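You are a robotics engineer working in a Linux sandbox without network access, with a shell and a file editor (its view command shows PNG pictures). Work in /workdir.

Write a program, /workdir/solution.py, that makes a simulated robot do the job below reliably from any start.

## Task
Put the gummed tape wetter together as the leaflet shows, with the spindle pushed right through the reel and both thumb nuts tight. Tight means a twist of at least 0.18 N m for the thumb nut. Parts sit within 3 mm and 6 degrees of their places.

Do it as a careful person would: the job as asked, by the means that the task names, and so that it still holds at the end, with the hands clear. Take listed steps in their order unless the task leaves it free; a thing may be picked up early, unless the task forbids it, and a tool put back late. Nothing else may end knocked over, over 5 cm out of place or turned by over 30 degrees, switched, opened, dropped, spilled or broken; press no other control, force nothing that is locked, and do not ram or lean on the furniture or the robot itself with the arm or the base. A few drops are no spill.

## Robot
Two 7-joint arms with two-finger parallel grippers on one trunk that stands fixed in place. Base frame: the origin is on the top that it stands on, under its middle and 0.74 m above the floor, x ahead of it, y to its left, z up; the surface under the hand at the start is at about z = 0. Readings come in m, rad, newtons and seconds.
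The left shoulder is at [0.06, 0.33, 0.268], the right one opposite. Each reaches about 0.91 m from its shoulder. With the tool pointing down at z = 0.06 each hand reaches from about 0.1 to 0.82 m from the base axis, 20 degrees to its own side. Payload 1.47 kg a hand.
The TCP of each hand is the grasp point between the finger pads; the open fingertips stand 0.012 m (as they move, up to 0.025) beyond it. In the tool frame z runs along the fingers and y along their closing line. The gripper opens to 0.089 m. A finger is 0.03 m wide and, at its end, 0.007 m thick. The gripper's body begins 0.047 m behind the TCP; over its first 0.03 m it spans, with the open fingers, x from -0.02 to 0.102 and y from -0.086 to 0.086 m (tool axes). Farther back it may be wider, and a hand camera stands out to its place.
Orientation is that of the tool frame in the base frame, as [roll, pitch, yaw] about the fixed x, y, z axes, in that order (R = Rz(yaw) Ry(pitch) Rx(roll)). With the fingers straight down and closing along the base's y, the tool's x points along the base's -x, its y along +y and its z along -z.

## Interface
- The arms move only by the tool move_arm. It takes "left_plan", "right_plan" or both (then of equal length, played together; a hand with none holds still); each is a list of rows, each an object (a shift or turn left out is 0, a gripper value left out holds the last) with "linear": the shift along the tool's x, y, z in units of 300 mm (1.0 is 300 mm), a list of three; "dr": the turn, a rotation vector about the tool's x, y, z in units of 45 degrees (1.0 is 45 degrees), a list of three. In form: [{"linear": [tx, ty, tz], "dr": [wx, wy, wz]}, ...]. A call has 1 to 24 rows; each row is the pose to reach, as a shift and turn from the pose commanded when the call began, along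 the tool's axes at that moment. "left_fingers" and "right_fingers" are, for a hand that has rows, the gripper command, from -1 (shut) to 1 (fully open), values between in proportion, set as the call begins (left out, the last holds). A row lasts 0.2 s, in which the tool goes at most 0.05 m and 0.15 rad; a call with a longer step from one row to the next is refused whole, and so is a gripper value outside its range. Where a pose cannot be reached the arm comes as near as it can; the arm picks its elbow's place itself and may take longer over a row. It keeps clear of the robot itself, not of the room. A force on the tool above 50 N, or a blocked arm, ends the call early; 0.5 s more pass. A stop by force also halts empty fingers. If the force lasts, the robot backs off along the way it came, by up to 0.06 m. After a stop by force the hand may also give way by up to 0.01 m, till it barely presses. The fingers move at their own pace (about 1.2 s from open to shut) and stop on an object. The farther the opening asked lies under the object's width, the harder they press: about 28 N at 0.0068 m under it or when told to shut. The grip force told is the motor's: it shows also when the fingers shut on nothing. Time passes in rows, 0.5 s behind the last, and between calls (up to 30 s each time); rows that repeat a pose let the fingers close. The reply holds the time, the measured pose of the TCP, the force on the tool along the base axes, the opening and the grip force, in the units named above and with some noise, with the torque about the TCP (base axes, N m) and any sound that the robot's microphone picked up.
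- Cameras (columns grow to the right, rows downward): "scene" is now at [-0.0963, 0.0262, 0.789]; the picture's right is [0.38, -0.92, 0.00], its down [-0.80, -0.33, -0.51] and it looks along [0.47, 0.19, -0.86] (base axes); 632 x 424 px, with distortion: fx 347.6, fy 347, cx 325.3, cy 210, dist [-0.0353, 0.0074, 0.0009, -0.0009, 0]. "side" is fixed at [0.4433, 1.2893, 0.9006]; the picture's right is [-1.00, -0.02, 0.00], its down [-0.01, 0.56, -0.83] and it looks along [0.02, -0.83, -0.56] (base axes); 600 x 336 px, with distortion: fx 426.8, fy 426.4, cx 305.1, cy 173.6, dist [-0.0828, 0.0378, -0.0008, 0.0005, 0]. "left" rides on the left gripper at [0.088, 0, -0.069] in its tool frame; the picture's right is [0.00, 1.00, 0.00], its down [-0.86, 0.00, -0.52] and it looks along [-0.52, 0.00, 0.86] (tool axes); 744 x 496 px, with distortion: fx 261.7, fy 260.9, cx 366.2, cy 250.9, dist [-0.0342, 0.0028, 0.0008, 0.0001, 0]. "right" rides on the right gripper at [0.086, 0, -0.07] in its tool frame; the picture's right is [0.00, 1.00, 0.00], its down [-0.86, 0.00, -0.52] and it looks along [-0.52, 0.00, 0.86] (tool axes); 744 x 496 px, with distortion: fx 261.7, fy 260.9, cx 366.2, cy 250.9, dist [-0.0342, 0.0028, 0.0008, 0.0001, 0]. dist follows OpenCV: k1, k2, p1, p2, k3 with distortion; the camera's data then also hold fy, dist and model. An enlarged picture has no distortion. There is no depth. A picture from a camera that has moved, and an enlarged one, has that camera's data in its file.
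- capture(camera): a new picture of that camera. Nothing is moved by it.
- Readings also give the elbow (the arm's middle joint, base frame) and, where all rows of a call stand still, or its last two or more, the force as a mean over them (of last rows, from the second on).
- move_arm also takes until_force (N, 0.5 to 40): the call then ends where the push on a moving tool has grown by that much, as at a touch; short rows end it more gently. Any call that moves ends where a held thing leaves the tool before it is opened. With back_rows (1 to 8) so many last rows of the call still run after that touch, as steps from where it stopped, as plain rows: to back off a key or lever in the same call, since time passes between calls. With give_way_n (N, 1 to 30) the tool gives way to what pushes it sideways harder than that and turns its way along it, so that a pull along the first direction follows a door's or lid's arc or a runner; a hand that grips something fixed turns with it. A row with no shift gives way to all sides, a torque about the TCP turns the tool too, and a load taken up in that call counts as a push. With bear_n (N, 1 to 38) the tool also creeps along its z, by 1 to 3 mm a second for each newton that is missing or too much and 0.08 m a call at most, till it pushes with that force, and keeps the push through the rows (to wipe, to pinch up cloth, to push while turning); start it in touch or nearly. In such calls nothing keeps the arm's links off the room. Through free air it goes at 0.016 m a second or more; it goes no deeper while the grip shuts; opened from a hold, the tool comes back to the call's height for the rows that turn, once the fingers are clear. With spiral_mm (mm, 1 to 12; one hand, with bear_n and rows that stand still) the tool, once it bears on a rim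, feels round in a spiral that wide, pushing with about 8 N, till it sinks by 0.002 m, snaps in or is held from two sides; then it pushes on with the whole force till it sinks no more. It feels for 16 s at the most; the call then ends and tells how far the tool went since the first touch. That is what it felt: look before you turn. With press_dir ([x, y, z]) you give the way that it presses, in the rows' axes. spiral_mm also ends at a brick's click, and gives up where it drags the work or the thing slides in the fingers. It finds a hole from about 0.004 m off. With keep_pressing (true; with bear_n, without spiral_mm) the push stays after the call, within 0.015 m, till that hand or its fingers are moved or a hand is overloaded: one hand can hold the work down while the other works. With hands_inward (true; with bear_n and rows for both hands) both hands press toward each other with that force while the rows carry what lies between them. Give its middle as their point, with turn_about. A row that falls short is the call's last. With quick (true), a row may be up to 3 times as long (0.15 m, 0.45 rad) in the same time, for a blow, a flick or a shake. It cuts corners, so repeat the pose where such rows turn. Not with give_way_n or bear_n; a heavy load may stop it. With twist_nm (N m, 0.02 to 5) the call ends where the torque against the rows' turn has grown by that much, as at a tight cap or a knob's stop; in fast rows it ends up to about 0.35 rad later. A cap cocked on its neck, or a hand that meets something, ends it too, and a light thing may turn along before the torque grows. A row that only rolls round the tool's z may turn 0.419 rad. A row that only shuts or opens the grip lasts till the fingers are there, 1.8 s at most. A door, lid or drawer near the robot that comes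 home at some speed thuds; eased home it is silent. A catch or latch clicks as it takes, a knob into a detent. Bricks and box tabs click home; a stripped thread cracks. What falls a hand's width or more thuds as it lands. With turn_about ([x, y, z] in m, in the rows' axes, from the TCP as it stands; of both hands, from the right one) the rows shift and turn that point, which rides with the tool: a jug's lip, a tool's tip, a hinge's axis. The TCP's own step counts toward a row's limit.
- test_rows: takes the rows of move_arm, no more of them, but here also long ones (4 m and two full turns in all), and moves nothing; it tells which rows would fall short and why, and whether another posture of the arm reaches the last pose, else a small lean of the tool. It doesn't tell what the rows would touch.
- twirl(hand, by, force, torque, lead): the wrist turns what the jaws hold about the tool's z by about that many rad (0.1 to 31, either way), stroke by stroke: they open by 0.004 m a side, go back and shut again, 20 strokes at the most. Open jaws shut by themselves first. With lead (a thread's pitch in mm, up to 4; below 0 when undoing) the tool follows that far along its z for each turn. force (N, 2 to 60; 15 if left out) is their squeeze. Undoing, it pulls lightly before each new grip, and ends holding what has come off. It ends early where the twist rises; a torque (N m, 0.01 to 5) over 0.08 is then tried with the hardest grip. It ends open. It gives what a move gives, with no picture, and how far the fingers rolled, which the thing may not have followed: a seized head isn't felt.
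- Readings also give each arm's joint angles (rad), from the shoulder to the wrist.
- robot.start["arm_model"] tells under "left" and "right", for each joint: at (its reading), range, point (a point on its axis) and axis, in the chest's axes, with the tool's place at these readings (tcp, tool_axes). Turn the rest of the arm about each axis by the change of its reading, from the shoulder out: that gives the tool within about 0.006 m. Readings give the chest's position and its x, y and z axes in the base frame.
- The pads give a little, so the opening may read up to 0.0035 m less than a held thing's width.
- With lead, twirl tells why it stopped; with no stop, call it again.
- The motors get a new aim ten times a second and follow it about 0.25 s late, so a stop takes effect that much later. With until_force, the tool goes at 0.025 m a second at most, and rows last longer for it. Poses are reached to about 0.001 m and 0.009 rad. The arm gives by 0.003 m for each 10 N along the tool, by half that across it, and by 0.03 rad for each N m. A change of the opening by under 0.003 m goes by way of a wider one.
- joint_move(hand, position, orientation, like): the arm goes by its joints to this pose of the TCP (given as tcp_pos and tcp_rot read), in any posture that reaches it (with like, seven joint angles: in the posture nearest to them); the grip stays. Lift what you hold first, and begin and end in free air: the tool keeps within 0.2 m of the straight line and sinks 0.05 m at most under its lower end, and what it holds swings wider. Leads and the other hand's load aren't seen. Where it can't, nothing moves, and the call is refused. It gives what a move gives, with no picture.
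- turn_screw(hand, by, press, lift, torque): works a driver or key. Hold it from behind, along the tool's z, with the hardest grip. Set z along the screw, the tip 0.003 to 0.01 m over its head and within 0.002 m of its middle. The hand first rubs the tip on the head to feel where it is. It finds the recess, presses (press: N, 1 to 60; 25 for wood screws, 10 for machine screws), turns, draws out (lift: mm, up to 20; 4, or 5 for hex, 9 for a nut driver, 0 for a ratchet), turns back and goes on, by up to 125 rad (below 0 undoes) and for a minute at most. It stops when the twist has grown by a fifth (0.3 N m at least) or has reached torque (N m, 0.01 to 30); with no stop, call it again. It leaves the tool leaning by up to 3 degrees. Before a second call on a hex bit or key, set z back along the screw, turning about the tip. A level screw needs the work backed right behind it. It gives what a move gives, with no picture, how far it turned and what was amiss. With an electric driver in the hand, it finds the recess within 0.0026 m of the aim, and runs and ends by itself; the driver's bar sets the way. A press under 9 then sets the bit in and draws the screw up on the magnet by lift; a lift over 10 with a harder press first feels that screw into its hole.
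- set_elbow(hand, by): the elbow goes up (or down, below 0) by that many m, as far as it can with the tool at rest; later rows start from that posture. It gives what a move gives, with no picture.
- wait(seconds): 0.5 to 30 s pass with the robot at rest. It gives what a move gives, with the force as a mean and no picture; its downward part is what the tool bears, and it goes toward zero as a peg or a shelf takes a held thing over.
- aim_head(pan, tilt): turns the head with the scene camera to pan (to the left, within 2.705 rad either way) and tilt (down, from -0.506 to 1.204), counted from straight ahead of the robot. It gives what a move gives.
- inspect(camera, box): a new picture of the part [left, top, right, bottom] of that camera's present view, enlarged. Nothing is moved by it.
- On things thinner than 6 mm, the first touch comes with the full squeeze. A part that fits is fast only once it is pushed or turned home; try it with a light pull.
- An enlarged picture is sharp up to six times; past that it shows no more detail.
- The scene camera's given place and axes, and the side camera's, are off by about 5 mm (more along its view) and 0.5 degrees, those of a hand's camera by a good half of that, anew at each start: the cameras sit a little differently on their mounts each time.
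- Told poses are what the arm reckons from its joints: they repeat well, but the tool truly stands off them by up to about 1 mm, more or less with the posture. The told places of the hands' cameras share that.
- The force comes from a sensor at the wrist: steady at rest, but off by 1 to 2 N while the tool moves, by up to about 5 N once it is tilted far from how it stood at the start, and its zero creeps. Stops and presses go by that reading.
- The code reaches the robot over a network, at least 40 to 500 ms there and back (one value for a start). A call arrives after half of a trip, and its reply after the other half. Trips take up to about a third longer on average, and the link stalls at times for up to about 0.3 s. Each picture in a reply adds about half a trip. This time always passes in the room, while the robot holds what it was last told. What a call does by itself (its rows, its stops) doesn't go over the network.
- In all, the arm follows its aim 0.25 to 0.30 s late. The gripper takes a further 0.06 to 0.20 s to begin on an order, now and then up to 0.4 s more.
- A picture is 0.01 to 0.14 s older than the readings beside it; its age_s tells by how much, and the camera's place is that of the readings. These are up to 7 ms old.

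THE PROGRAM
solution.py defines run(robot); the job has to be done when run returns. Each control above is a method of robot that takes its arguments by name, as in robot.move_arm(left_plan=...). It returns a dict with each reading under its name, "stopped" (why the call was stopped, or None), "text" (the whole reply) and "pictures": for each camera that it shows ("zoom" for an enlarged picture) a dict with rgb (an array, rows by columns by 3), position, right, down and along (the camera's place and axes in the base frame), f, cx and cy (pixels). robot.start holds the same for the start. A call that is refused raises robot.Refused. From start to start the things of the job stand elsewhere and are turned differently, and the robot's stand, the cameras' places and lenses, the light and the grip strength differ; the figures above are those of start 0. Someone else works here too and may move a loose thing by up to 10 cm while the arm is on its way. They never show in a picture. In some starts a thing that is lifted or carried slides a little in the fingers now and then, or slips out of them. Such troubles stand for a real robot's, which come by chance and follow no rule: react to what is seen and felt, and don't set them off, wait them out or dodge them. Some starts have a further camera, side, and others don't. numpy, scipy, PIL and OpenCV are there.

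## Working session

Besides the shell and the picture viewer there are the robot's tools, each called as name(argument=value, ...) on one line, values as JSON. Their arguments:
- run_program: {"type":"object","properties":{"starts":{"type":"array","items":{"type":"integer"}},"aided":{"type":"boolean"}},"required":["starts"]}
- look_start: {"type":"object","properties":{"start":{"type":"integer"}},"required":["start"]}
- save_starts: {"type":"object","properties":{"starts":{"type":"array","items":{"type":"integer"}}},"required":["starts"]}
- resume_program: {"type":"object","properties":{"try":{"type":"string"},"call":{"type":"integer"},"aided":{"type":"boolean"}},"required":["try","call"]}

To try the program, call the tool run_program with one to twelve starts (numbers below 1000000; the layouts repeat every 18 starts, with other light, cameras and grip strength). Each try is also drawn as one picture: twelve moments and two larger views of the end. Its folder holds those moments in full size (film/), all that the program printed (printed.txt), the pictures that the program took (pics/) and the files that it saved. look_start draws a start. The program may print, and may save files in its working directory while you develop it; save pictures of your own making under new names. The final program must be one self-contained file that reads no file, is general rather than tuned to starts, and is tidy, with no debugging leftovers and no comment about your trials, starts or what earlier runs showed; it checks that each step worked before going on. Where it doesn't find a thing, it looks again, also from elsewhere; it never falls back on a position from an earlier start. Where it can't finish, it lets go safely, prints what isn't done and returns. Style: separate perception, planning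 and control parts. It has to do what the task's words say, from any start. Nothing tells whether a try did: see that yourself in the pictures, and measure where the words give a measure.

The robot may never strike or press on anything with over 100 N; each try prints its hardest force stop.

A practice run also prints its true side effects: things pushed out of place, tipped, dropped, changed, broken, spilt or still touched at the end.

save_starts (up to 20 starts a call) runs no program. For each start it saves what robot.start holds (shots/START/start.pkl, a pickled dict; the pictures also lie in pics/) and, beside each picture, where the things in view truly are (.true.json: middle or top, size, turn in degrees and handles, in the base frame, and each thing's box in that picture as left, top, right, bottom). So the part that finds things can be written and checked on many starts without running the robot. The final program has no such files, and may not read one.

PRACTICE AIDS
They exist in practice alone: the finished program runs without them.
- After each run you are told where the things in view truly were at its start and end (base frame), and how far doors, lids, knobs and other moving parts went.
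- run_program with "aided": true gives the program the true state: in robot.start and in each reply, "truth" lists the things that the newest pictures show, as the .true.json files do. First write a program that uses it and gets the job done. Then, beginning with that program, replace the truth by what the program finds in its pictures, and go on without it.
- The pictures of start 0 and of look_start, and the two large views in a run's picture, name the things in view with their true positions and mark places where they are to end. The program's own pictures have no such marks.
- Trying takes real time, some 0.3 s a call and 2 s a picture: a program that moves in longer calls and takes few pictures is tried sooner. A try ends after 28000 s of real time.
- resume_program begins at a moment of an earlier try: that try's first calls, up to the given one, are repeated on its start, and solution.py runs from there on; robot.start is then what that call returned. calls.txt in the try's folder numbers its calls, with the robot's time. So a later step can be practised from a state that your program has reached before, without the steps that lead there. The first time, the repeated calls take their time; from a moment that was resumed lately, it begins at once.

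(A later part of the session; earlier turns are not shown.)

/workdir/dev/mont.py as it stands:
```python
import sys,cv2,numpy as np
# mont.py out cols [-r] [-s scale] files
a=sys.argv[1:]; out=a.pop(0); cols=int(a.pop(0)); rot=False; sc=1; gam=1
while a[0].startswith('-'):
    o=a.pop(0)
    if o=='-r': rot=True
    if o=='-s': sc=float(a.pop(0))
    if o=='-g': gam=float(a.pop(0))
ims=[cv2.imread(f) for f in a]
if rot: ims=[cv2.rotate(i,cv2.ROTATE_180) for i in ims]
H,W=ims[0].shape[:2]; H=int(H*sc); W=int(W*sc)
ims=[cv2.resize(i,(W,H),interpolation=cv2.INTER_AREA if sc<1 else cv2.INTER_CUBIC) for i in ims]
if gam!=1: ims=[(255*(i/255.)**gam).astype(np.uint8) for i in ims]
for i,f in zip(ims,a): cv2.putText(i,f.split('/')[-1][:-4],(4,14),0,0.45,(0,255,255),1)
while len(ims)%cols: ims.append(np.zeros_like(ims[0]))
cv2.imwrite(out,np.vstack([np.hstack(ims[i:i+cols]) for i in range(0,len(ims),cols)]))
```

View /workdir/tmp/m94b.png

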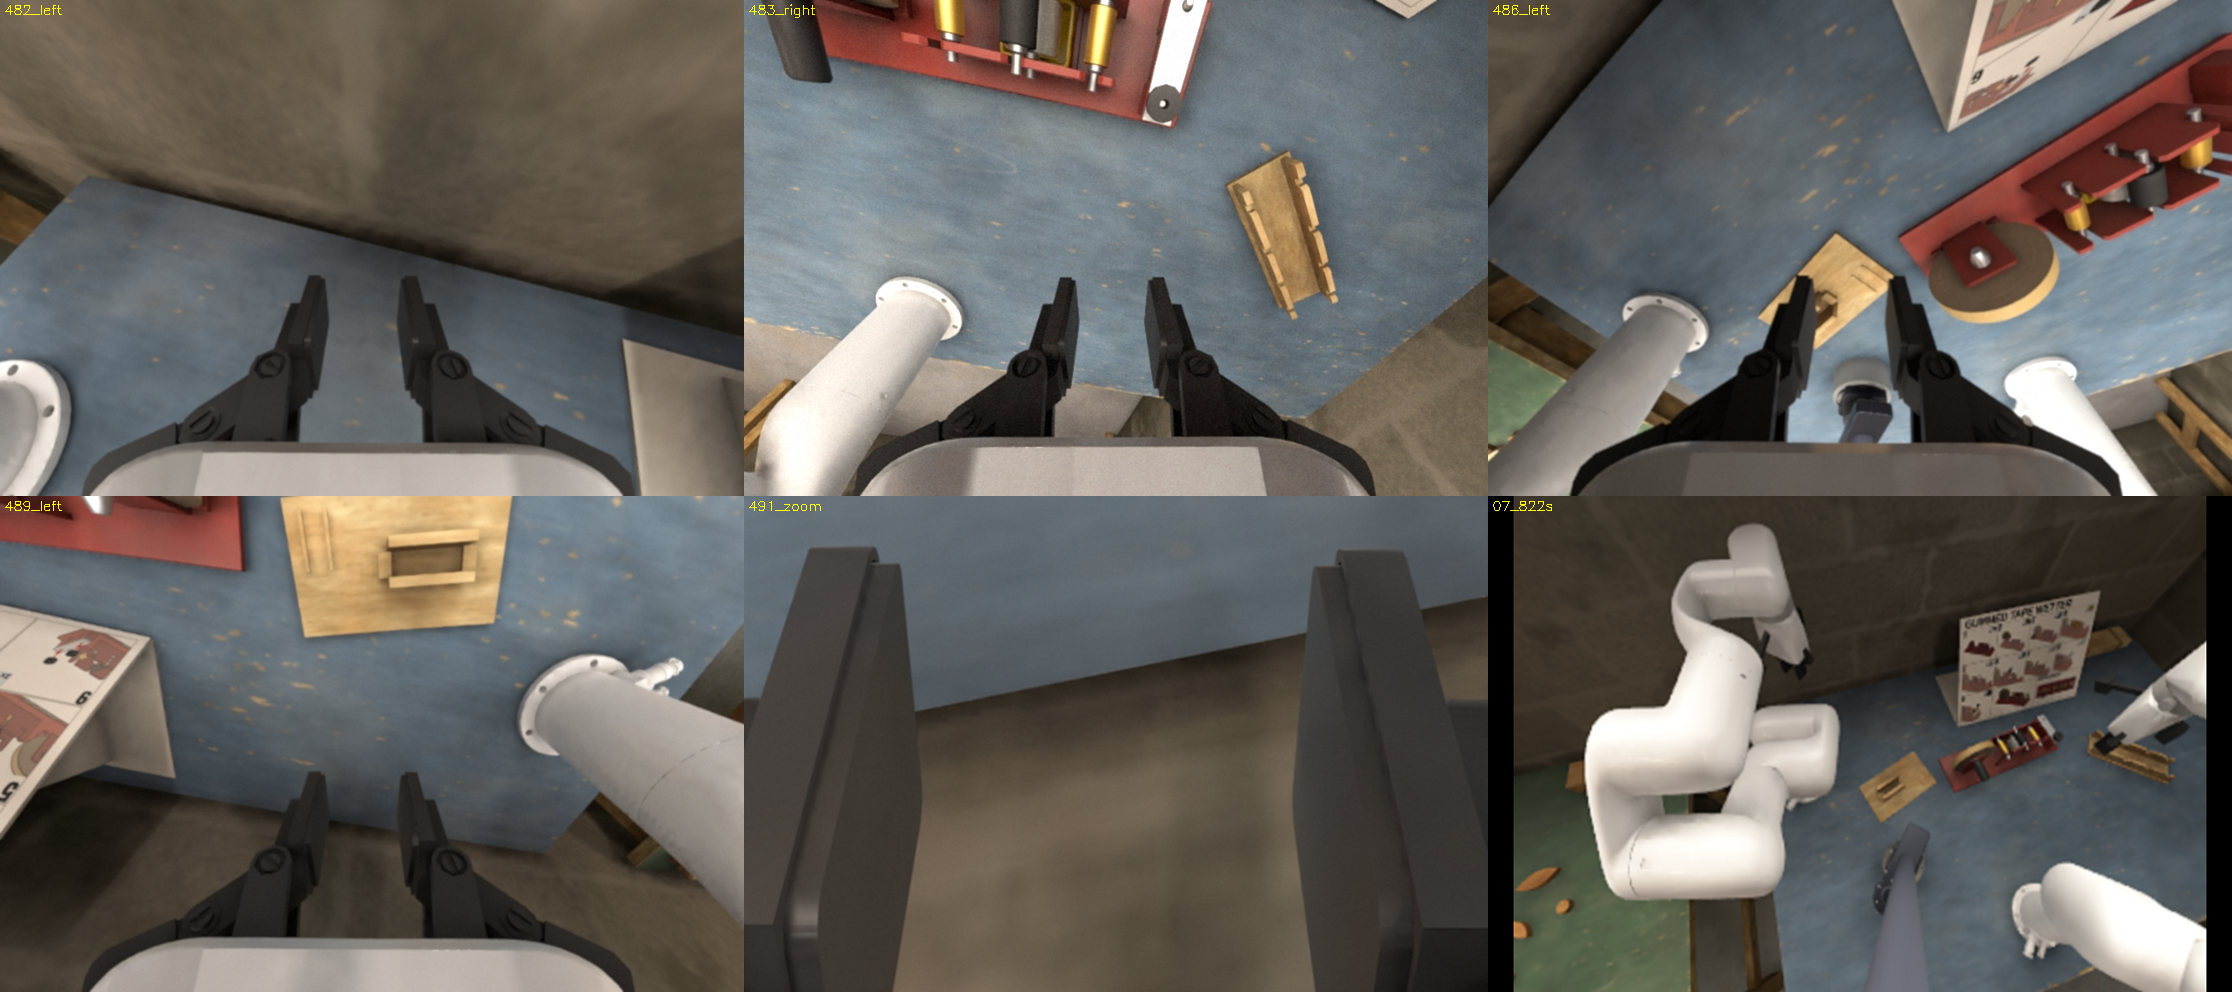

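```bash
cd /workdir; awk '$2>170 && $2<620' runs/035_start97/calls.txt | awk '{printf "%s %s %s | ", $1,$2,$4; if (NR%7==0) print ""}'; echo; ls runs/035_start97/pics | grep png | awk -F_ '$1>90 && $1<330' | tr '\n' ' '; sed -n 247,260p solution.py; sed -n 386,450p solution.py; diff <(grep -v '# DEV$' runs/031_start91/solution.py | head -2313) solution.py | head -120
```

```text
80 173.9 joint_move | 81 176.8 wait | 82 178.4 move_arm | 83 178.8 capture | 84 179.2 capture | 85 182.0 joint_move | 86 184.3 joint_move | 
87 184.6 capture | 88 187.6 joint_move | 89 188.0 capture | 90 191.9 joint_move | 91 192.2 capture | 92 201.6 joint_move | 93 201.9 inspect | 
94 203.4 joint_move | 95 206.6 joint_move | 96 207.7 joint_move | 97 208.1 inspect | 98 242.5 joint_move | 99 243.0 inspect | 100 244.8 move_arm | 
101 245.9 move_arm | 102 246.9 move_arm | 103 247.2 inspect | 104 250.0 move_arm | 105 251.7 move_arm | 106 253.9 move_arm | 107 256.1 joint_move | 
108 258.4 joint_move | 109 259.9 joint_move | 110 264.9 move_arm | 111 266.1 move_arm | 112 268.3 move_arm | 113 270.1 joint_move | 114 271.7 move_arm | 
115 271.9 inspect | 116 273.6 move_arm | 117 274.6 move_arm | 118 275.6 move_arm | 119 275.9 inspect | 120 278.7 move_arm | 121 280.4 move_arm | 
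122 283.2 move_arm | 123 285.6 joint_move | 124 285.9 capture | 125 286.3 inspect | 126 287.9 move_arm | 127 288.2 capture | 128 288.6 inspect | 
129 290.7 move_arm | 130 295.6 move_arm | 131 297.0 move_arm | 132 299.1 move_arm | 133 299.4 capture | 134 299.8 inspect | 135 303.3 joint_move | 
136 305.0 move_arm | 137 305.2 inspect | 138 306.9 move_arm | 139 307.1 inspect | 140 310.0 move_arm | 141 312.2 move_arm | 142 314.2 move_arm | 
143 315.6 joint_move | 144 319.6 joint_move | 145 319.9 capture | 146 320.3 inspect | 147 321.9 move_arm | 148 322.9 move_arm | 149 324.0 move_arm | 
150 324.2 capture | 151 324.7 inspect | 152 326.0 move_arm | 153 327.0 move_arm | 154 328.1 move_arm | 155 333.4 move_arm | 156 350.9 move_arm | 
157 354.3 move_arm | 158 358.6 joint_move | 159 358.9 capture | 160 359.4 inspect | 161 360.9 move_arm | 162 361.9 move_arm | 163 362.3 capture | 
164 362.8 inspect | 165 364.1 move_arm | 166 365.9 move_arm | 167 376.8 move_arm | 168 380.2 move_arm | 169 381.9 joint_move | 170 384.1 joint_move | 
171 385.5 joint_move | 172 390.3 move_arm | 173 391.6 move_arm | 174 393.6 move_arm | 175 394.0 capture | 176 394.4 capture | 177 397.6 joint_move | 
178 397.9 capture | 179 400.3 joint_move | 180 400.6 capture | 181 405.2 joint_move | 182 405.5 inspect | 183 407.0 joint_move | 184 409.1 joint_move | 
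185 410.2 joint_move | 186 410.5 inspect | 187 421.1 joint_move | 188 422.3 move_arm | 189 422.6 inspect | 190 424.2 move_arm | 191 424.5 inspect | 
192 427.3 move_arm | 193 429.5 move_arm | 194 431.7 move_arm | 195 433.6 joint_move | 196 435.5 joint_move | 197 436.8 joint_move | 198 437.1 capture | 
199 437.5 inspect | 200 439.2 move_arm | 201 440.2 move_arm | 202 441.3 move_arm | 203 441.6 capture | 204 442.1 inspect | 205 443.5 move_arm | 
206 444.5 move_arm | 207 445.5 move_arm | 208 450.9 move_arm | 209 468.1 move_arm | 210 471.7 move_arm | 211 472.0 capture | 212 472.5 capture | 
213 476.1 joint_move | 214 476.4 capture | 215 478.4 joint_move | 216 484.7 joint_move | 217 485.1 capture | 218 487.9 joint_move | 219 490.2 joint_move | 
220 490.6 capture | 221 498.1 joint_move | 222 498.5 capture | 223 499.0 inspect | 224 500.6 move_arm | 225 500.9 capture | 226 501.3 inspect | 
227 502.6 move_arm | 228 504.8 move_arm | 229 517.0 move_arm | 230 520.7 move_arm | 231 522.4 joint_move | 232 525.3 joint_move | 233 526.7 joint_move | 
234 531.4 move_arm | 235 532.9 move_arm | 236 534.9 move_arm | 237 535.2 capture | 238 535.7 capture | 239 538.5 joint_move | 240 538.8 capture | 
241 541.8 joint_move | 242 542.1 capture | 243 547.0 joint_move | 244 547.3 inspect | 245 548.8 joint_move | 246 552.0 joint_move | 247 553.0 joint_move | 
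248 553.4 inspect | 249 564.5 joint_move | 250 565.8 move_arm | 251 566.1 inspect | 252 567.7 move_arm | 253 568.7 move_arm | 254 569.8 move_arm | 
255 570.1 inspect | 256 572.9 move_arm | 257 575.1 move_arm | 258 577.3 move_arm | 259 579.1 joint_move | 260 582.6 joint_move | 261 584.0 joint_move | 
262 584.3 capture | 263 584.8 inspect | 264 586.4 move_arm | 265 587.4 move_arm | 266 588.4 move_arm | 267 588.7 capture | 268 589.2 inspect | 
269 590.5 move_arm | 270 596.1 move_arm | 271 597.6 move_arm | 272 599.1 move_arm | 273 601.5 move_arm | 274 601.8 capture | 275 602.2 inspect | 
276 607.6 joint_move | 277 610.0 move_arm | 278 614.3 joint_move | 279 614.6 inspect | 280 616.3 move_arm | 281 617.3 move_arm | 282 617.6 inspect | 

091_zoom.png 093_zoom.png 102_left.png 103_right.png 106_left.png 109_left.png 111_left.png 114_zoom.png 118_zoom.png 121_zoom.png 125_zoom.png 139_zoom.png 143_zoom.png 149_left.png 150_zoom.png 152_left.png 153_zoom.png 158_left.png 159_zoom.png 163_zoom.png 165_zoom.png 172_left.png 173_zoom.png 177_left.png 178_zoom.png 187_left.png 188_zoom.png 191_left.png 192_zoom.png 204_left.png 205_right.png 208_left.png 210_left.png 212_zoom.png 216_zoom.png 220_zoom.png 222_zoom.png 229_left.png 230_zoom.png 234_left.png 235_zoom.png 244_left.png 245_right.png 247_left.png 250_right.png 253_left.png 256_left.png 257_zoom.png 259_left.png 260_zoom.png 272_left.png 273_right.png 275_left.png 277_left.png 279_zoom.png 284_zoom.png 287_zoom.png 291_zoom.png 299_left.png 300_zoom.png 304_left.png 305_zoom.png 311_left.png 312_zoom.png 317_zoom.png 320_zoom.png 327_right.png 328_zoom.png 

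def trough_shape():
    """An open tray with cut corners."""
    shape = Shape().box((-27, 27), (-21.5, 21.5), (-11, -9), False)
    for x, y, z in ((27.9, 22.5, 10.3), (25.4, 20, 10.3), (27.9, 22.5, -10)):
        shape.line([(sx * (x - a), sy * (y - 3 + a), z) for sx, sy, cuts in
                    ((1, 1, (0, 3)), (-1, 1, (3, 0)), (-1, -1, (0, 3)), (1, -1, (3, 0))) for a in cuts], True)
    for side in (-1, 1):
        shape.box((25.4 * side, 27.9 * side), (-20, 20), (-10, 10.3), False)
        shape.box((-25.4, 25.4), (20 * side, 22.5 * side), (-10, 10.3), False)
    return shape


        return np.array([turned(Z, flip * DEG) @ turned(Y, roll * DEG) for flip in self.flips for roll in rolls])


def roller_kind(name, radius, depths):
    """A roller is held by its body, from end to end, or by one of its axles."""
    grips = (Grip(2 * radius, depths), Grip(68, (4,), 0), *(Grip(2 * AXLE_R, (4,), 90, y) for y in (39, -39)))
    return Kind(name, roller_shape(radius), radius * MM, grips, rolls=LEANS)


LEANS = (0, -6, 6, -12, 12, -20, 20, -30, 30)
FRAME = Kind("frame", frame_shape())
LEAFLET = Kind("leaflet", leaflet_shape())
HOLDER = Kind("reel holder", holder_shape())
RACK = Kind("roller rack", rack_shape())
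BUNDLE = Kind("bundle", Shape().box((-119, 119), (-36, 36), (0.5, 32)))
BY_THE_BORE = Fall(90, (Grip(51, ()),), (12, -10.6), along=34.5)    # one finger on the rim, one in the bore
REEL = Kind("reel", reel_shape(), 0.060, (Grip(16, (-33, -38), 0),), rolls=LEANS, falls=(BY_THE_BORE,))
FLAT_REEL = Kind("reel", REEL.shape)
SPINDLE = Kind("spindle", spindle_shape(), 0.0125, (Grip(24.6, (8, 4), 90, -25), Grip(18.6, (5,), 90, 21)), (0,), LEANS)
TROUGH = Kind("trough", trough_shape(), 0.011, (Grip(55.5, (2, -2)), Grip(45, (2, -2), 0)),
              falls=(Fall(90, (Grip(55.5, (2, -8)),)), Fall(90, (Grip(45, (2, -8), 0),)),
                     Fall(180, (Grip(55.5, (2, -3)), Grip(45, (2, -3), 0)))))
WETTING = roller_kind("wetting roller", 20, (5, 4))
PRESSURE = roller_kind("pressure roller", 12, (7, 4))
GUIDE = roller_kind("guide roller", 9, (6, 4))
BAR = Kind("tear bar", bar_shape(), 0.0045, (Grip(24, (2.5, -0.5)), *(Grip(24, (2.5,), 90, y) for y in (33, -33))))
NUT = Kind("thumb nut", nut_shape(), 0.0075, (Grip(25.5, (4, 2), 0),), tuple(range(0, 360, 30)),
           falls=(Fall(90, (Grip(25.5, (4,), 0), Grip(15, (4, -1.5))), drop=3),
                  Fall(180, (Grip(25.5, (4, 1), 0),), drop=6)))


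@dataclass(frozen=True, eq=False)
class Step:
    """A step of the leaflet: a part, where it sits in the frame, and how it gets there."""
    kind: Kind
    at: tuple
    travel: float                # how far it goes in after the first touch is possible
    way_out: tuple = (0, 0, 1)
    push: float = 6.0            # N, at which it counts as stopped
    leeway: float = 3.5          # how far short the hand may stop: a reel may have slid down, a nut meets its thread

    def seat(self, frame):
        return frame @ pose(np.array(self.at) * MM)


STEPS = (
    Step(REEL, (REEL_X, 0, FLOOR_Z + 60), 84, leeway=25),
    Step(SPINDLE, (REEL_X, -CHEEK_Y - SHOULDER_Y, BORE_Z), 42, (0, -1, 0), 12),
    Step(TROUGH, (SLOTS[1][0], 0, FLOOR_Z + 11), 74),
    Step(WETTING, (SLOTS[1][0], 0, SLOTS[1][1] + AXLE_R), 50),
    Step(PRESSURE, (SLOTS[1][0], 0, SLOTS[1][1] + AXLE_R + 32), 18),
    Step(GUIDE, (SLOTS[0][0], 0, SLOTS[0][1] + AXLE_R), 32),
    Step(GUIDE, (SLOTS[2][0], 0, SLOTS[2][1] + AXLE_R), 32),
    Step(BAR, (BED_X, 0, BED_Z + 4.5), 15.5),
    Step(NUT, (BED_X, -STUD_Y, BED_Z + 16.5), 6.5, leeway=8),
    Step(NUT, (BED_X, STUD_Y, BED_Z + 16.5), 6.5, leeway=8),
)


LEAFLET_TOP, REEL_TOP = 0.27, 0.13              # m: the tallest thing on the bench, and the next
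REEL_IN_HOLDER, GUIDE_ON_RACK = 0.068, 0.031    # m: how high their axes lie there
STOCK = {FRAME: 1, LEAFLET: 1, HOLDER: 1, RACK: 1, BUNDLE: 1, REEL: 1,
         TROUGH: 1, SPINDLE: 1, BAR: 1, WETTING: 1, PRESSURE: 1, GUIDE: 2, NUT: 2}


424a425
>     leeway: float = 3.5          # how far short the hand may stop: a reel may have slid down, a nut meets its thread
431c432
<     Step(REEL, (REEL_X, 0, FLOOR_Z + 60), 84),
---
>     Step(REEL, (REEL_X, 0, FLOOR_Z + 60), 84, leeway=25),
439,440c440,441
<     Step(NUT, (BED_X, -STUD_Y, BED_Z + 16.5), 6.5),
<     Step(NUT, (BED_X, STUD_Y, BED_Z + 16.5), 6.5),
---
>     Step(NUT, (BED_X, -STUD_Y, BED_Z + 16.5), 6.5, leeway=8),
>     Step(NUT, (BED_X, STUD_Y, BED_Z + 16.5), 6.5, leeway=8),
1600c1601,1608
< def plan_strokes(room, hand, posture, upright, nut, balls):
---
> def upright_over(seat, tool):
>     """The tool's pose on the axis of a nut in its seat, turned about the upright like the given pose."""
>     grip = NUT.grips[0]
>     height = finger_reach(grip.width * MM) - grip.depths[0] * MM
>     return pose(seat[:3, 3] + height * Z, Z * yaw_of(tool)) @ DOWN
> 
> 
> def plan_strokes(room, hand, posture, upright, nut, balls, gap=2 * MM):
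1608c1616
<     free = (gaps > min(2 * MM, gaps[24] - 0.5 * MM)) & (abs(wrist) < arm.high[6] - 0.2)
---
>     free = (gaps > min(gap, gaps[24] - 0.5 * MM)) & (abs(wrist) < arm.high[6] - 0.2)
1612a1621,1630
> def plan_fitting(room, hand, thing, hold, goal):
>     """The stance for putting a held part into its seat, if any. Over a stud it leaves room for long strokes."""
>     found = plan_puts(room, hand, thing, hold, goal)[:24]
>     for stance in found if thing.kind is NUT else ():
>         upright = upright_over(goal.place, stance.work)
>         first, last = plan_strokes(room, hand, stance.work_posture, upright, thing, room.fixed, 3.5 * MM)
>         stance.cost += 20 / (last - first + 0.1)
>     return cheapest(found)
> 
> 
2114c2132
<         body, load, push = self.body, self.pilot.load, goal.step.push
---
>         body, load, push, leeway = self.body, self.pilot.load, goal.step.push, goal.step.leeway * MM
2124,2125c2142
<         allowed = goal.travel + 1.5 * MM if load.thing.kind is NUT else 3.5 * MM
<         if short(body.tool(hand)) > allowed and load.thing.kind is not NUT:
---
>         if short(body.tool(hand)) > leeway and load.thing.kind is not NUT:
2128c2145
<         if short(body.tool(hand)) > allowed:
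---
>         if short(body.tool(hand)) > leeway:
2138,2139c2155,2156
<         found = plan_puts(self.room, hand, thing, load.hold, goal)
<         if not found:
---
>         stance = plan_fitting(self.room, hand, thing, load.hold, goal)
>         if not stance:
2142c2159
<         stance, turn = found[0], thing.kind.alike()[found[0].index]
---
>         turn = thing.kind.alike()[stance.index]
2170,2171c2187
<         upright = pose(nut.place[:3, 3], Z * yaw_of(body.tool(hand))) @ DOWN \
<             @ pose(Z * (NUT.grips[0].depths[0] * MM - finger_reach(width)))
---
>         upright = upright_over(nut.place, body.tool(hand))
2182a2199,2200
>         if last - first < 0.35:
>             raise Setback("there is no room to turn the thumb nut from this side")
```

```bash
cd /workdir; P=runs/035_start97/pics; python dev/mont.py tmp/m97b.png 4 $P/163_zoom.png $P/165_zoom.png $P/172_left.png $P/173_zoom.png $P/177_left.png $P/178_zoom.png $P/188_zoom.png $P/192_zoom.png $P/222_zoom.png $P/234_left.png $P/235_zoom.png $P/260_zoom.png $P/291_zoom.png $P/304_left.png $P/305_zoom.png $P/312_zoom.png; sed -n 205,235p solution.py; sed -n 689,710p solution.py; sed -n 1629,1640p solution.py
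```

```text
def frame_shape():
    """The base with the reel's cheeks, the slotted walls, and the tear bar's bed with its studs."""
    shape = Shape().box((-174.6, 174.6), (-49.6, 49.6), (0.5, FLOOR_Z))
    shape.box((BED_X - 9.8, BED_X + 9.8), (-18, 18), (FLOOR_Z, 47.4))
    profile = [(-32, FLOOR_Z), (-32, WALL_Z - 3.5), (-28.5, WALL_Z)]
    for x, z in SLOTS:
        profile += [(x - 8.1, WALL_Z), (x - 4.55, WALL_Z - 3.5), (x - 4.55, z),
                    (x + 4.55, z), (x + 4.55, WALL_Z - 3.5), (x + 8.1, WALL_Z)]
    profile += [(104.3, WALL_Z), (107.8, WALL_Z - 3.5), (107.8, FLOOR_Z)]
    cheek = [(-26, FLOOR_Z), (-26, 92), (-24.8, 94.8), (-22, 96), (22, 96), (24.8, 94.8), (26, 92), (26, FLOOR_Z)]
    for side in (-1, 1):
        for y in (10 * side, CHEEK_Y * side):
            shape.line([(REEL_X + x, y, z) for x, z in cheek], True)
            shape.ring((REEL_X, y, BORE_Z), 9.8, Y)
        shape.box((REEL_X - 26, REEL_X + 26), (10 * side, CHEEK_Y * side), (0, 96), False)
        shape.box((REEL_X + 31.2 * side, REEL_X + 42.8 * side), (-9.7, 9.7), (FLOOR_Z, 19.4))
        wall = 23.4 * side, 28.2 * side
        for y in wall:
            shape.line([(x, y, z) for x, z in profile], True)
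        start = -32
        for x, z in SLOTS:
            shape.box((start, x - 4.55), wall, (0, WALL_Z), False).box((x - 6, x + 6), wall, (0, z), False)
            start = x + 4.55
        shape.box((start, 107.8), wall, (0, WALL_Z), False)
        shape.box((BED_X - 11.7, BED_X + 11.7), (18.2 * side, 43.8 * side), (FLOOR_Z, BED_Z))
        shape.revolve([(BED_Z, 3), (STUD_Z - 1, 3), (STUD_Z, 2)], (BED_X, STUD_Y * side, 0), Z, 12)
    return shape




def fit_held(thing, tool, pictures):
    """Fits a part between the fingers, where it can only have slid or turned in the plane of the pads."""
    shape, tip = thing.kind.shape, 0.0 if thing.kind is REEL else 1.0
    slack = (0.0012, 0.0003, 0.0006, 0.005, 0.015 * tip, 0.005)
    fit = fit_edges(shape, thing.place, pictures, slack, FINE_SPANS[1:], axes=tool)
    for slide, spans in ((0.003, FINE_SPANS), (0.008, WIDE_SPANS)):
        if fit.support < 0.85:
            slack = (slide, 0.0003, slide, 0.005, 30 * slide * tip, 0.005)
            fit = clearly_better(fit, fit_edges(shape, thing.place, pictures, slack, spans, axes=tool))
    return fit


# =============================================================================================
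# Perception: finding the bench and the things on it by their colours
# =============================================================================================
# Colours are judged against the blue bench top nearby, which takes out the cast and the exposure
# of the camera and the colour of the light.

BENCH, GREY, DARK, LIGHT, RED, WOOD, YELLOW, PAPER = range(8)



def squared_hold(found, planned, kind):
    """The hold once the shut fingers have centred the part and squared it up with their pads."""
    part = inv(found)
    turns = part @ kind.alike()
    nominal = inv(planned)
    part = turns[np.einsum("nij,ij->n", turns[:, :3, :3], nominal[:3, :3]).argmax()]
    result = pose(turn=Y * rotvec(part @ planned)[1]) @ nominal
    result[:3, 3] = part[0, 3], nominal[1, 3], part[2, 3]
    return inv(result)
```

View /workdir/tmp/m97b.png

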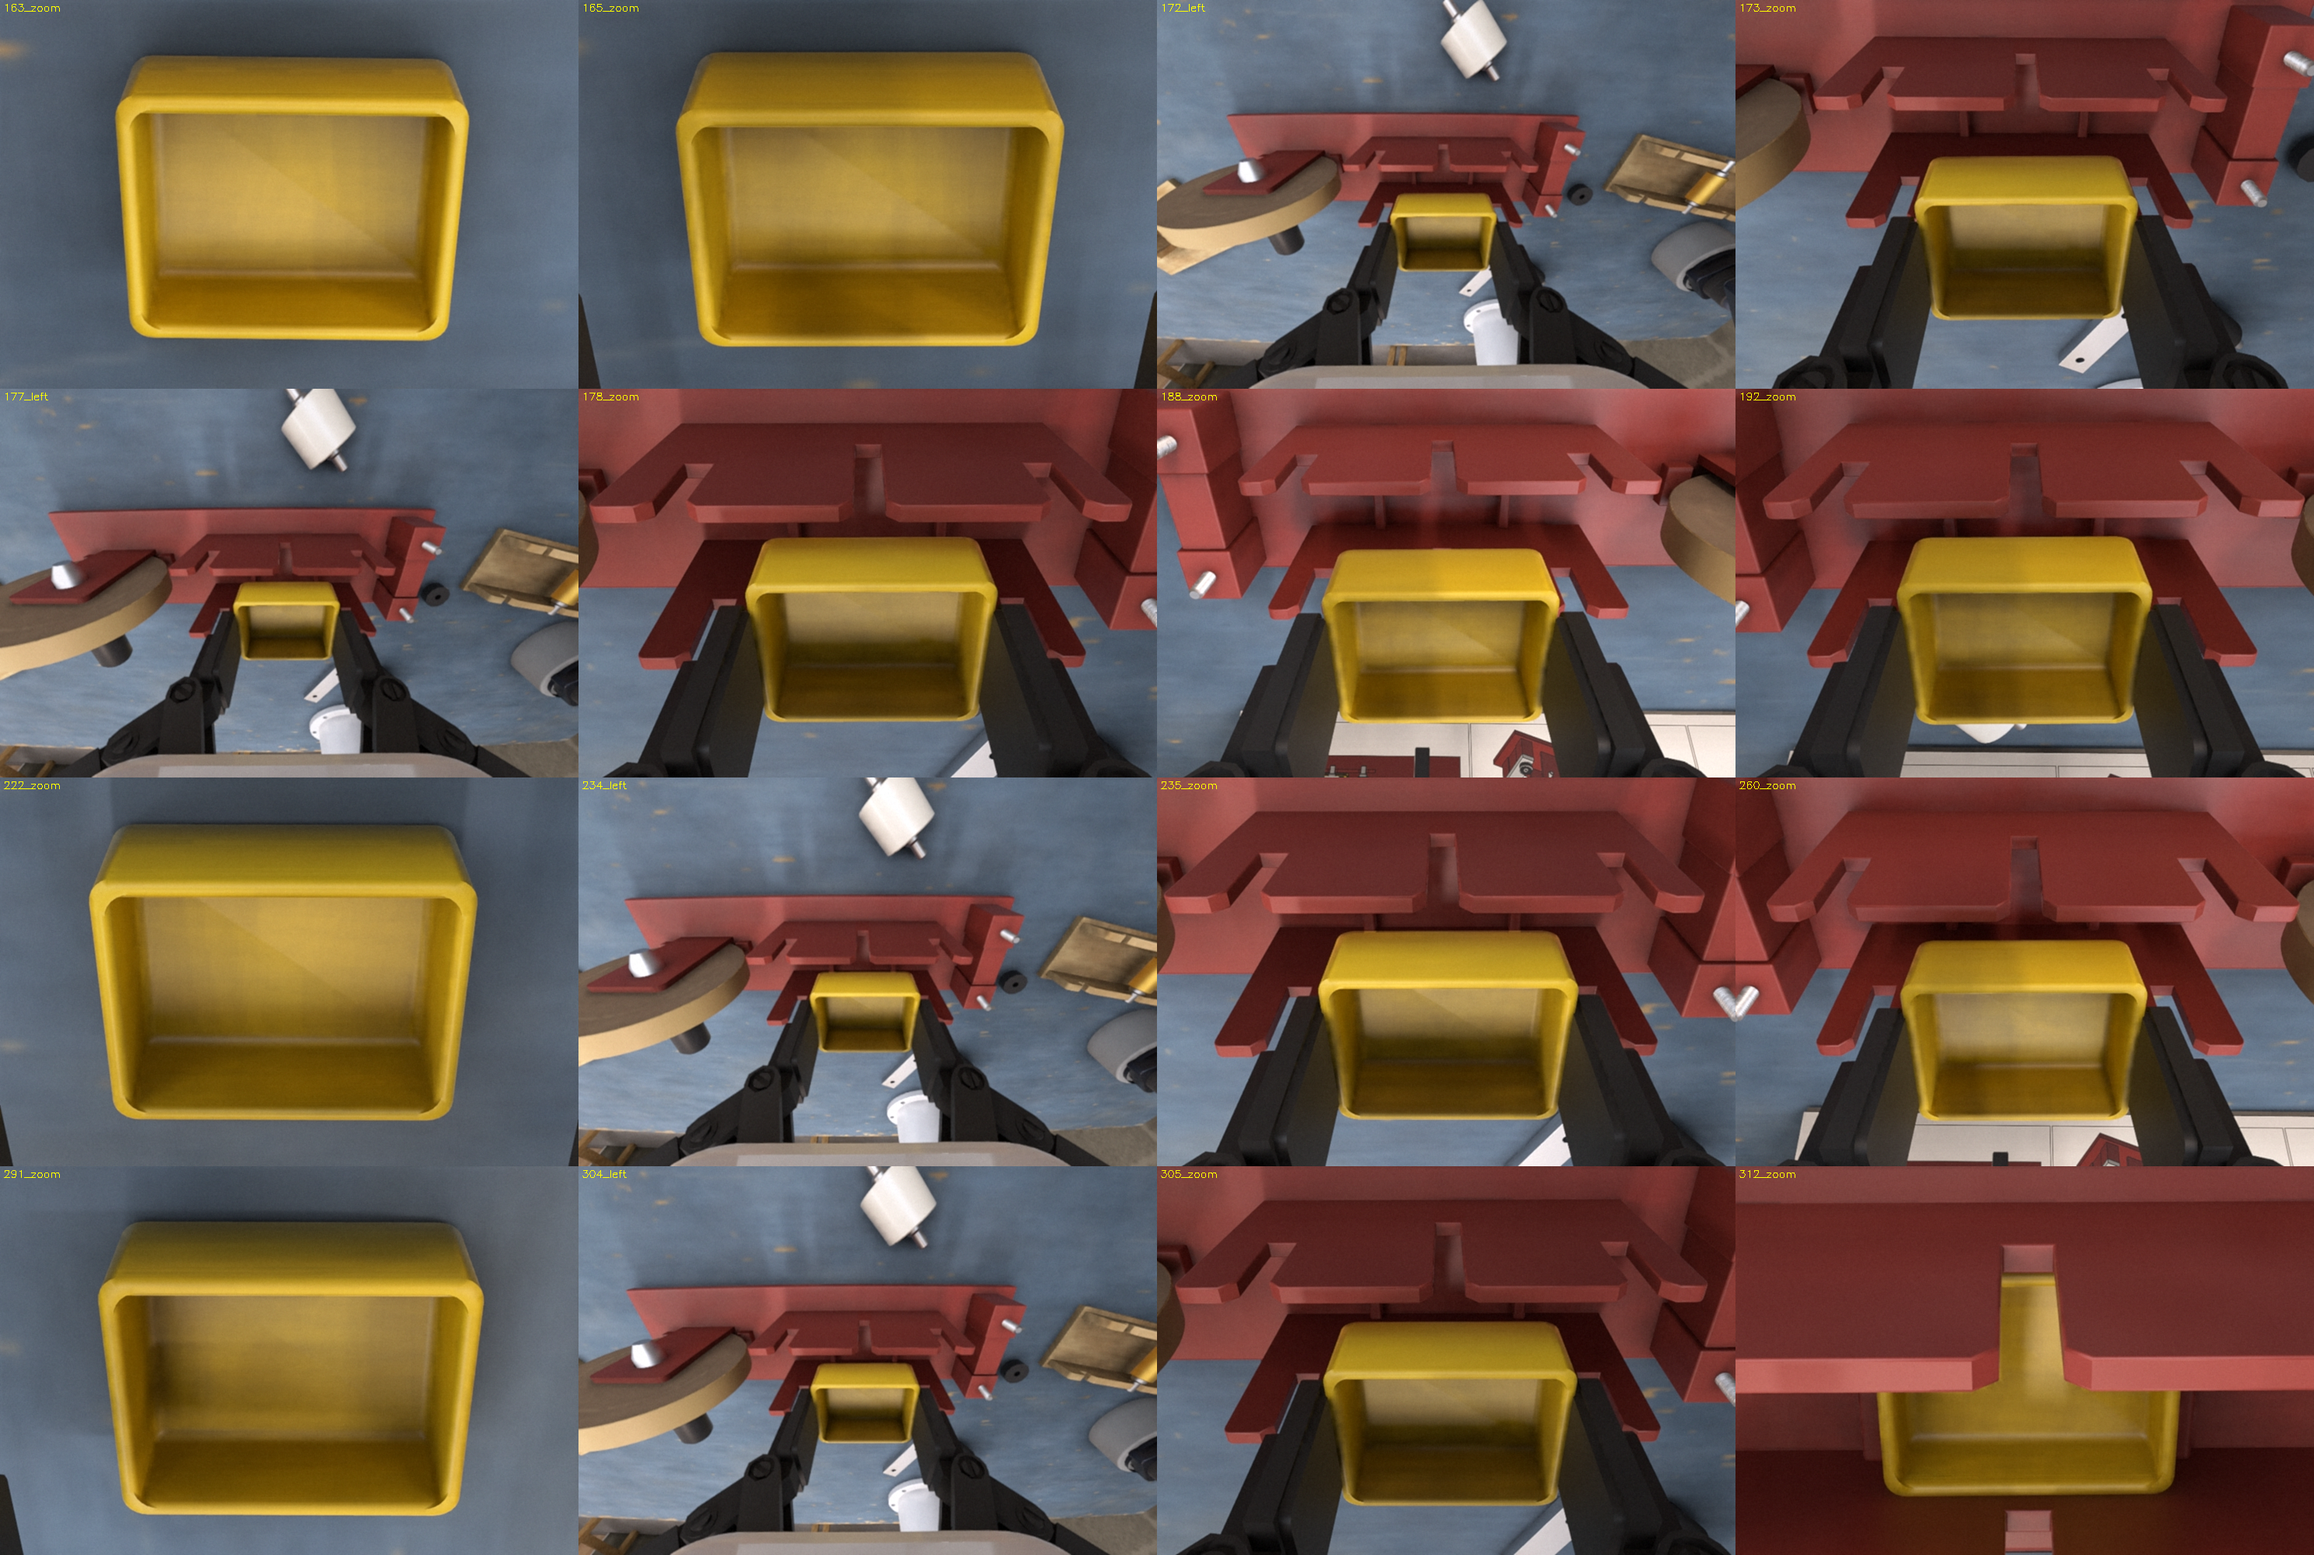

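```bash
cd /workdir; grep -H "caught" runs/0[23]*/printed.txt | cut -c1-150 | tail -40; echo; grep -n "DEV$" src/6_job.py; ls runs | cut -d_ -f1 | uniq -c | tail -12; cat dev/x_dev.py | head -90; sed -n 198,205p solution.py; sed -n 292,338p solution.py
```

```text
runs/026_start62/printed.txt:[69] Setback: the reel is caught 4 mm before its seat.
runs/026_start62/printed.txt:[84] Setback: the reel is caught 4 mm before its seat.
runs/026_start62/printed.txt:[115] Setback: the reel is caught 7 mm before its seat.
runs/026_start62/printed.txt:[138] Setback: the reel is caught 7 mm before its seat.
runs/026_start62/printed.txt:[167] Setback: the reel is caught 7 mm before its seat.
runs/026_start62/printed.txt:[179] Setback: the reel is caught 6 mm before its seat.
runs/026_start62/printed.txt:[252] Setback: the reel is caught 5 mm before its seat.
runs/030_start73/printed.txt:[67] Setback: the reel is caught 4 mm before its seat.
runs/031_start89/printed.txt:Setback: the reel is caught 16 mm before its seat.
runs/031_start89/printed.txt:Setback: the reel is caught 14 mm before its seat.
runs/035_start97/printed.txt:Setback: the trough is caught 4 mm before its seat.
runs/035_start97/printed.txt:Setback: the trough is caught 8 mm before its seat.
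runs/035_start97/printed.txt:Setback: the trough is caught 4 mm before its seat.
runs/035_start97/printed.txt:Setback: the trough is caught 4 mm before its seat.

186:                    print("   suspect", kind.name, round(merit, 2), near[:3, 3])  # DEV
381:        print("   short", round(short(body.tool(hand)) / MM, 1), bool(body.readings["stopped"]))  # DEV
385:            print("Setback (felt in):", load.thing.kind.name, round(short(body.tool(hand)) / MM, 1))  # DEV
440:        print("   strokes", first, last)  # DEV
455:                        print("   twists", np.round(twists, 2))  # DEV
463:            print(f"   stroke {turned_by:.1f} {body.twist(hand) - zero:.2f} {snug}")  # DEV
504:            print("==", step.kind.name, transfer.pick.hand, round(transfer.cost, 1), "" if transfer.goal.step else "relay")  # DEV
549:            print(__import__("traceback").format_exc())  # DEV
      1 024
      1 025
     12 026
      2 027
      2 028
      2 029
     12 030
     12 031
      1 032
      1 033
      1 034
     12 035


# ============================== DEV HOOKS ==============================
import time as _time, traceback as _tb
np.set_printoptions(precision=3, suppress=True, linewidth=170)
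_NAMES={'tape wetter frame':FRAME,'leaflet':LEAFLET,'gummed tape reel':REEL,'reel spindle':SPINDLE,'water trough':TROUGH,'wetting roller':WETTING,'pressure roller':PRESSURE,'guide roller':GUIDE,'tear bar':BAR,'thumb nut':NUT,'reel holder':HOLDER,'roller rack':RACK,'taped trimmings bundle':BUNDLE}
_KN={id(k.shape):k.name for k in _NAMES.values()}
_S={'n':0,'truth':{}, 'fit':0}
class _Spy:
    def __init__(s,r): s._r=r; s.start=r.start; s.Refused=r.Refused; s._note(r.start)
    def _note(s,r):
        if 'left_joint angles' in r: s._last=r
        t=r.get('truth')
        if t:
            t=t['things'] if isinstance(t,dict) else t
            _S['last']=t
            for x in t: _S['truth'][(x['name'],tuple(round(c/0.02) for c in x['centre']))]=x
    def __getattr__(s,name):
        def f(**k):
            _S['n']+=1
            try: r=getattr(s._r,name)(**k)
            except s.Refused as e:
                print(f"  [{_S['n']}] {name} REFUSED {e}")
                if name=='joint_move': print('  JM',dict(ok=0,hand=k['hand'],to=np.round(k['like'],3).tolist(),left=s._last['left_joint angles'],right=s._last['right_joint angles'],w=s._last[k['hand']+'_grip_width']))
                raise
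            if name=='joint_move': _JM.append(dict(ok=1,hand=k['hand'],to=np.round(k['like'],3).tolist(),got=r[k['hand']+'_joint angles'],left=s._last['left_joint angles'],right=s._last['right_joint angles'],w=s._last[k['hand']+'_grip_width']))
            s._note(r)
            if name in('move_arm','joint_move','twirl','wait') and (VERBOSE or r['stopped']):
                h=k.get('hand') or ('left' if 'left_plan' in k else 'right')
                extra=[l for l in r['text'].split('\n') if not l.startswith(('left_','right_','time','chest','head')) and 'joints allow' not in l]
                print(f"  [{_S['n']}] t={r['time']} {name} {h} n={len(k.get(h+'_plan',[]))} p={r[h+'_tcp_pos']} w={r[h+'_grip_width']} F={r[h+'_ft_force']} {extra or ''}")
            return r
        return f
def _draw(pic,items,others=(),gamma=.75):
    im=(255*(pic.rgb[:,:,::-1]/255.)**gamma).astype(np.uint8).copy()
    for (shape,place),col in zip(items,[(255,0,255),(0,255,0)]):
        P,_=visible_edges(shape,place,pic,others,max(.4e-3,5*norm(place[:3,3]-pic.eye)/pic.focal[0]))
        for u in pic.project(apply(place,P))[0] if len(P) else (): cv2.circle(im,(int(u[0]*16),int(u[1]*16)),14,col,-1,cv2.LINE_AA,4)
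    return im
_fit_edges=fit_edges
def fit_edges(shape,guess,pictures,slack,spans,others=(),**k):
    f=_fit_edges(shape,guess,pictures,slack,spans,others,**k)
    if _S.get('quiet'): return f
    _S['fit']+=1; name=_KN.get(id(shape),'?'); d=inv(guess)@f.place
    print(f"  [{_S['n']}] fit{_S['fit']} {name} sup {f.support:.2f} len {f.length:.3f} at {f.place[:3,3].round(4)} d {(d[:3,3]/MM).round(1)} {(rotvec(d)/DEG).round(1)}"+(f" mount {(f.mount[:3,3]/MM).round(1)} {(rotvec(f.mount)/DEG).round(2)}" if 'mount_slack' in k else ''))
    if pictures and SAVE:
        im=_draw(pictures[-1],[(shape,guess),(shape,f.place)],others)
        cv2.putText(im,f"{name} {f.support:.2f}",(200,16),0,.6,(0,255,255),2)
        cv2.imwrite(f"fit{_S['fit']:03d}.jpg",im)
    return f
def _truth_place(t):
    k=_NAMES.get(t['name']); c=list(t['centre'])
    if k is None or not k.grips: c[2]=0
    p=pose(c,Z*t['yaw']*DEG)
    if k is SPINDLE and c[2]>0.014: p=p@turned(X,t['tilt']*DEG)
    return p
def _quiet(f):
    def g(*a,**k):
        q=_S.get('quiet'); _S['quiet']=True
        try: return f(*a,**k)
        finally: _S['quiet']=q
    return g
_take_stock=_quiet(Scout.take_stock)
def _ts(s,pictures,cells,*a):
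    before=list(s.room.things); chart=_take_stock(s,pictures,cells,*a)
    print(f"  stock from {len(pictures)} pics, {len(cells)} cells: gone",[t.kind.name for t in before if t not in s.room.things],'new',[(t.kind.name,*(t.place[:3,3]/MM).round().astype(int).tolist(),round(yaw_of(t.place)/DEG)) for t in s.room.things if t not in before],'missing',[k.name for k in s.room.missing()])
    if SAVE:
        import pickle; _S['stock']=_S.get('stock',0)+1
        with open(f"stock{_S['stock']}.pkl",'wb') as f: pickle.dump(dict(pics=[vars(p)|{'blockers':None,'levels':[],'rgb':cv2.imencode('.jpg',p.rgb,[1,97])[1]} for p in pictures],cells=cells,things=[(t.kind.name,t.place,bool(t.step)) for t in before]),f) if _S['stock']>2 else None
    return chart
Scout.take_stock=_ts
search=_quiet(search)
_identify=_quiet(identify)
def identify(kind,near,pictures,others):
    t=_time.process_time(); r=_identify(kind,near,pictures,others); _S['id']=_S.get('id',0)+1
    tr=[(x['centre'],x['yaw'],x.get('tilt')) for x in _S.get('last',[]) if _NAMES.get(x['name']) is kind]
    print(f"  identify{_S['id']} {kind.name} {len(pictures)} pics cpu {_time.process_time()-t:.0f} truth {tr}")
    if SAVE and pictures:
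        import pickle
        cv2.imwrite(f"id{_S['id']:02d}.jpg",np.hstack([cv2.resize(_draw(p,[(kind.shape,r.place)] if r else [],others),(600,400)) for p in pictures]))
        with open(f"id{_S['id']:02d}.pkl",'wb') as f: pickle.dump(dict(pics=[vars(p)|{'blockers':None,'levels':[],'rgb':cv2.imencode('.jpg',p.rgb,[1,97])[1]} for p in pictures],kind=kind.name,near=near,others=[(_KN[id(s)],p) for s,p in others],truth=tr),f)
    return r
_run=run
import builtins as _b
_LOG=[]; _JM=[]
def print(*a):
    line=' '.join(map(str,a)); _LOG.append(line)
    if line.startswith(('Setback','Stopped','Not done','The tape','calls','Traceback')): _b.print(line if not line.startswith('Setback') else f"[{_S['n']}] "+line)
def run(robot):
    _S.update(n=0,truth={},fit=0,stock=0,id=0); _LOG.clear(); _JM.clear()
# have their origins in their middles, and whatever is round has its axis along y.

REEL_X, BORE_Z, CHEEK_Y = -110.2, 75.0, 14.0
SLOTS = ((-12.0, 55.6), (40.0, 37.7), (92.0, 55.6))
FLOOR_Z, WALL_Z = 12.0, 85.6
BED_X, BED_Z, STUD_Y, STUD_Z = 147.0, 49.5, 31.0, 65.0
SHOULDER_Y, AXLE_R = 4.0, 3.8



def finger_reach(opening):
    """How far the fingertips stand beyond the TCP; the linkage pushes them out as they shut."""
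    return 0.012 + 0.055 * (np.sqrt(1 - ((opening / 2 - 0.009) / 0.055) ** 2) - 0.764)


@lru_cache(None)
def hand_shape(opening_mm):
    """The gripper in the tool frame, without its camera."""
    tip = finger_reach(opening_mm * MM) / MM
    shape = Shape().box((-26, 33), (-53, 53), (-80, -46)).box((-38, 38), (-53, 53), (-185, -80))
    shape.box((-58, -30), (-16, 16), (-121, -81))
    for side in (-1, 1):
        def across(near, far):
            return side * (opening_mm / 2 + near), side * (opening_mm / 2 + far)
        shape.box((-15.5, 15.5), across(0, 7.5), (tip - 11, tip))
        shape.box((-16, 16), across(0, 14), (tip - 41, tip - 11))
        shape.box((-15, 15), across(3, 22), (tip - 53, tip - 41))
        shape.box((-15, 15), across(3, 37), (tip - 63, tip - 53))
        shape.box((-14, 14), across(3, 53 - opening_mm / 9), (tip - 90, tip - 63))
    return shape


CAMERA_BODY = Shape().box((75, 112), (-17, 17), (-100, -62)).box((38, 80), (-7, 7), (-128, -92))
POST = Shape().revolve([(0, 52), (40, 52)], axis=Z).box((-100, 73), (-32, 32), (40, 112))
POLE = np.linspace((0, 0, 0.1, 0.022), (-0.17, 0, 0.75, 0.022), 24)    # as balls: x, y, z, radius
DOWN = np.diag([-1.0, 1.0, -1.0, 1.0])


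@dataclass(frozen=True)
class Grip:
    """A way to take a part from above (millimetres and degrees)."""
    width: float                 # between the fingers
    depths: tuple                # how far the fingertips may go past the part's origin, the best first
    turn: float = 90             # of the closing line from the part's y
    along: float = 0             # where along the part's y

    def tool(self, pitch, depth, aside, height):
        """The tool's pose in the part's frame. A leaning finger grips by its lower corner, clear of the bench."""
        aside += pitch / 4.5 if abs(pitch) > 12 and not self.along else 0
        lowest_corner = 15.5 * np.sin(abs(pitch) * DEG) - aside * np.sin(pitch * DEG)
        depth = min(depth, (height / MM - 2 - lowest_corner) / np.cos(pitch * DEG))
        return pose(Y * self.along * MM, Z * self.turn * DEG) @ DOWN @ turned(Y, pitch * DEG) \
            @ pose((aside * MM, 0, depth * MM - finger_reach(self.width * MM)))
```

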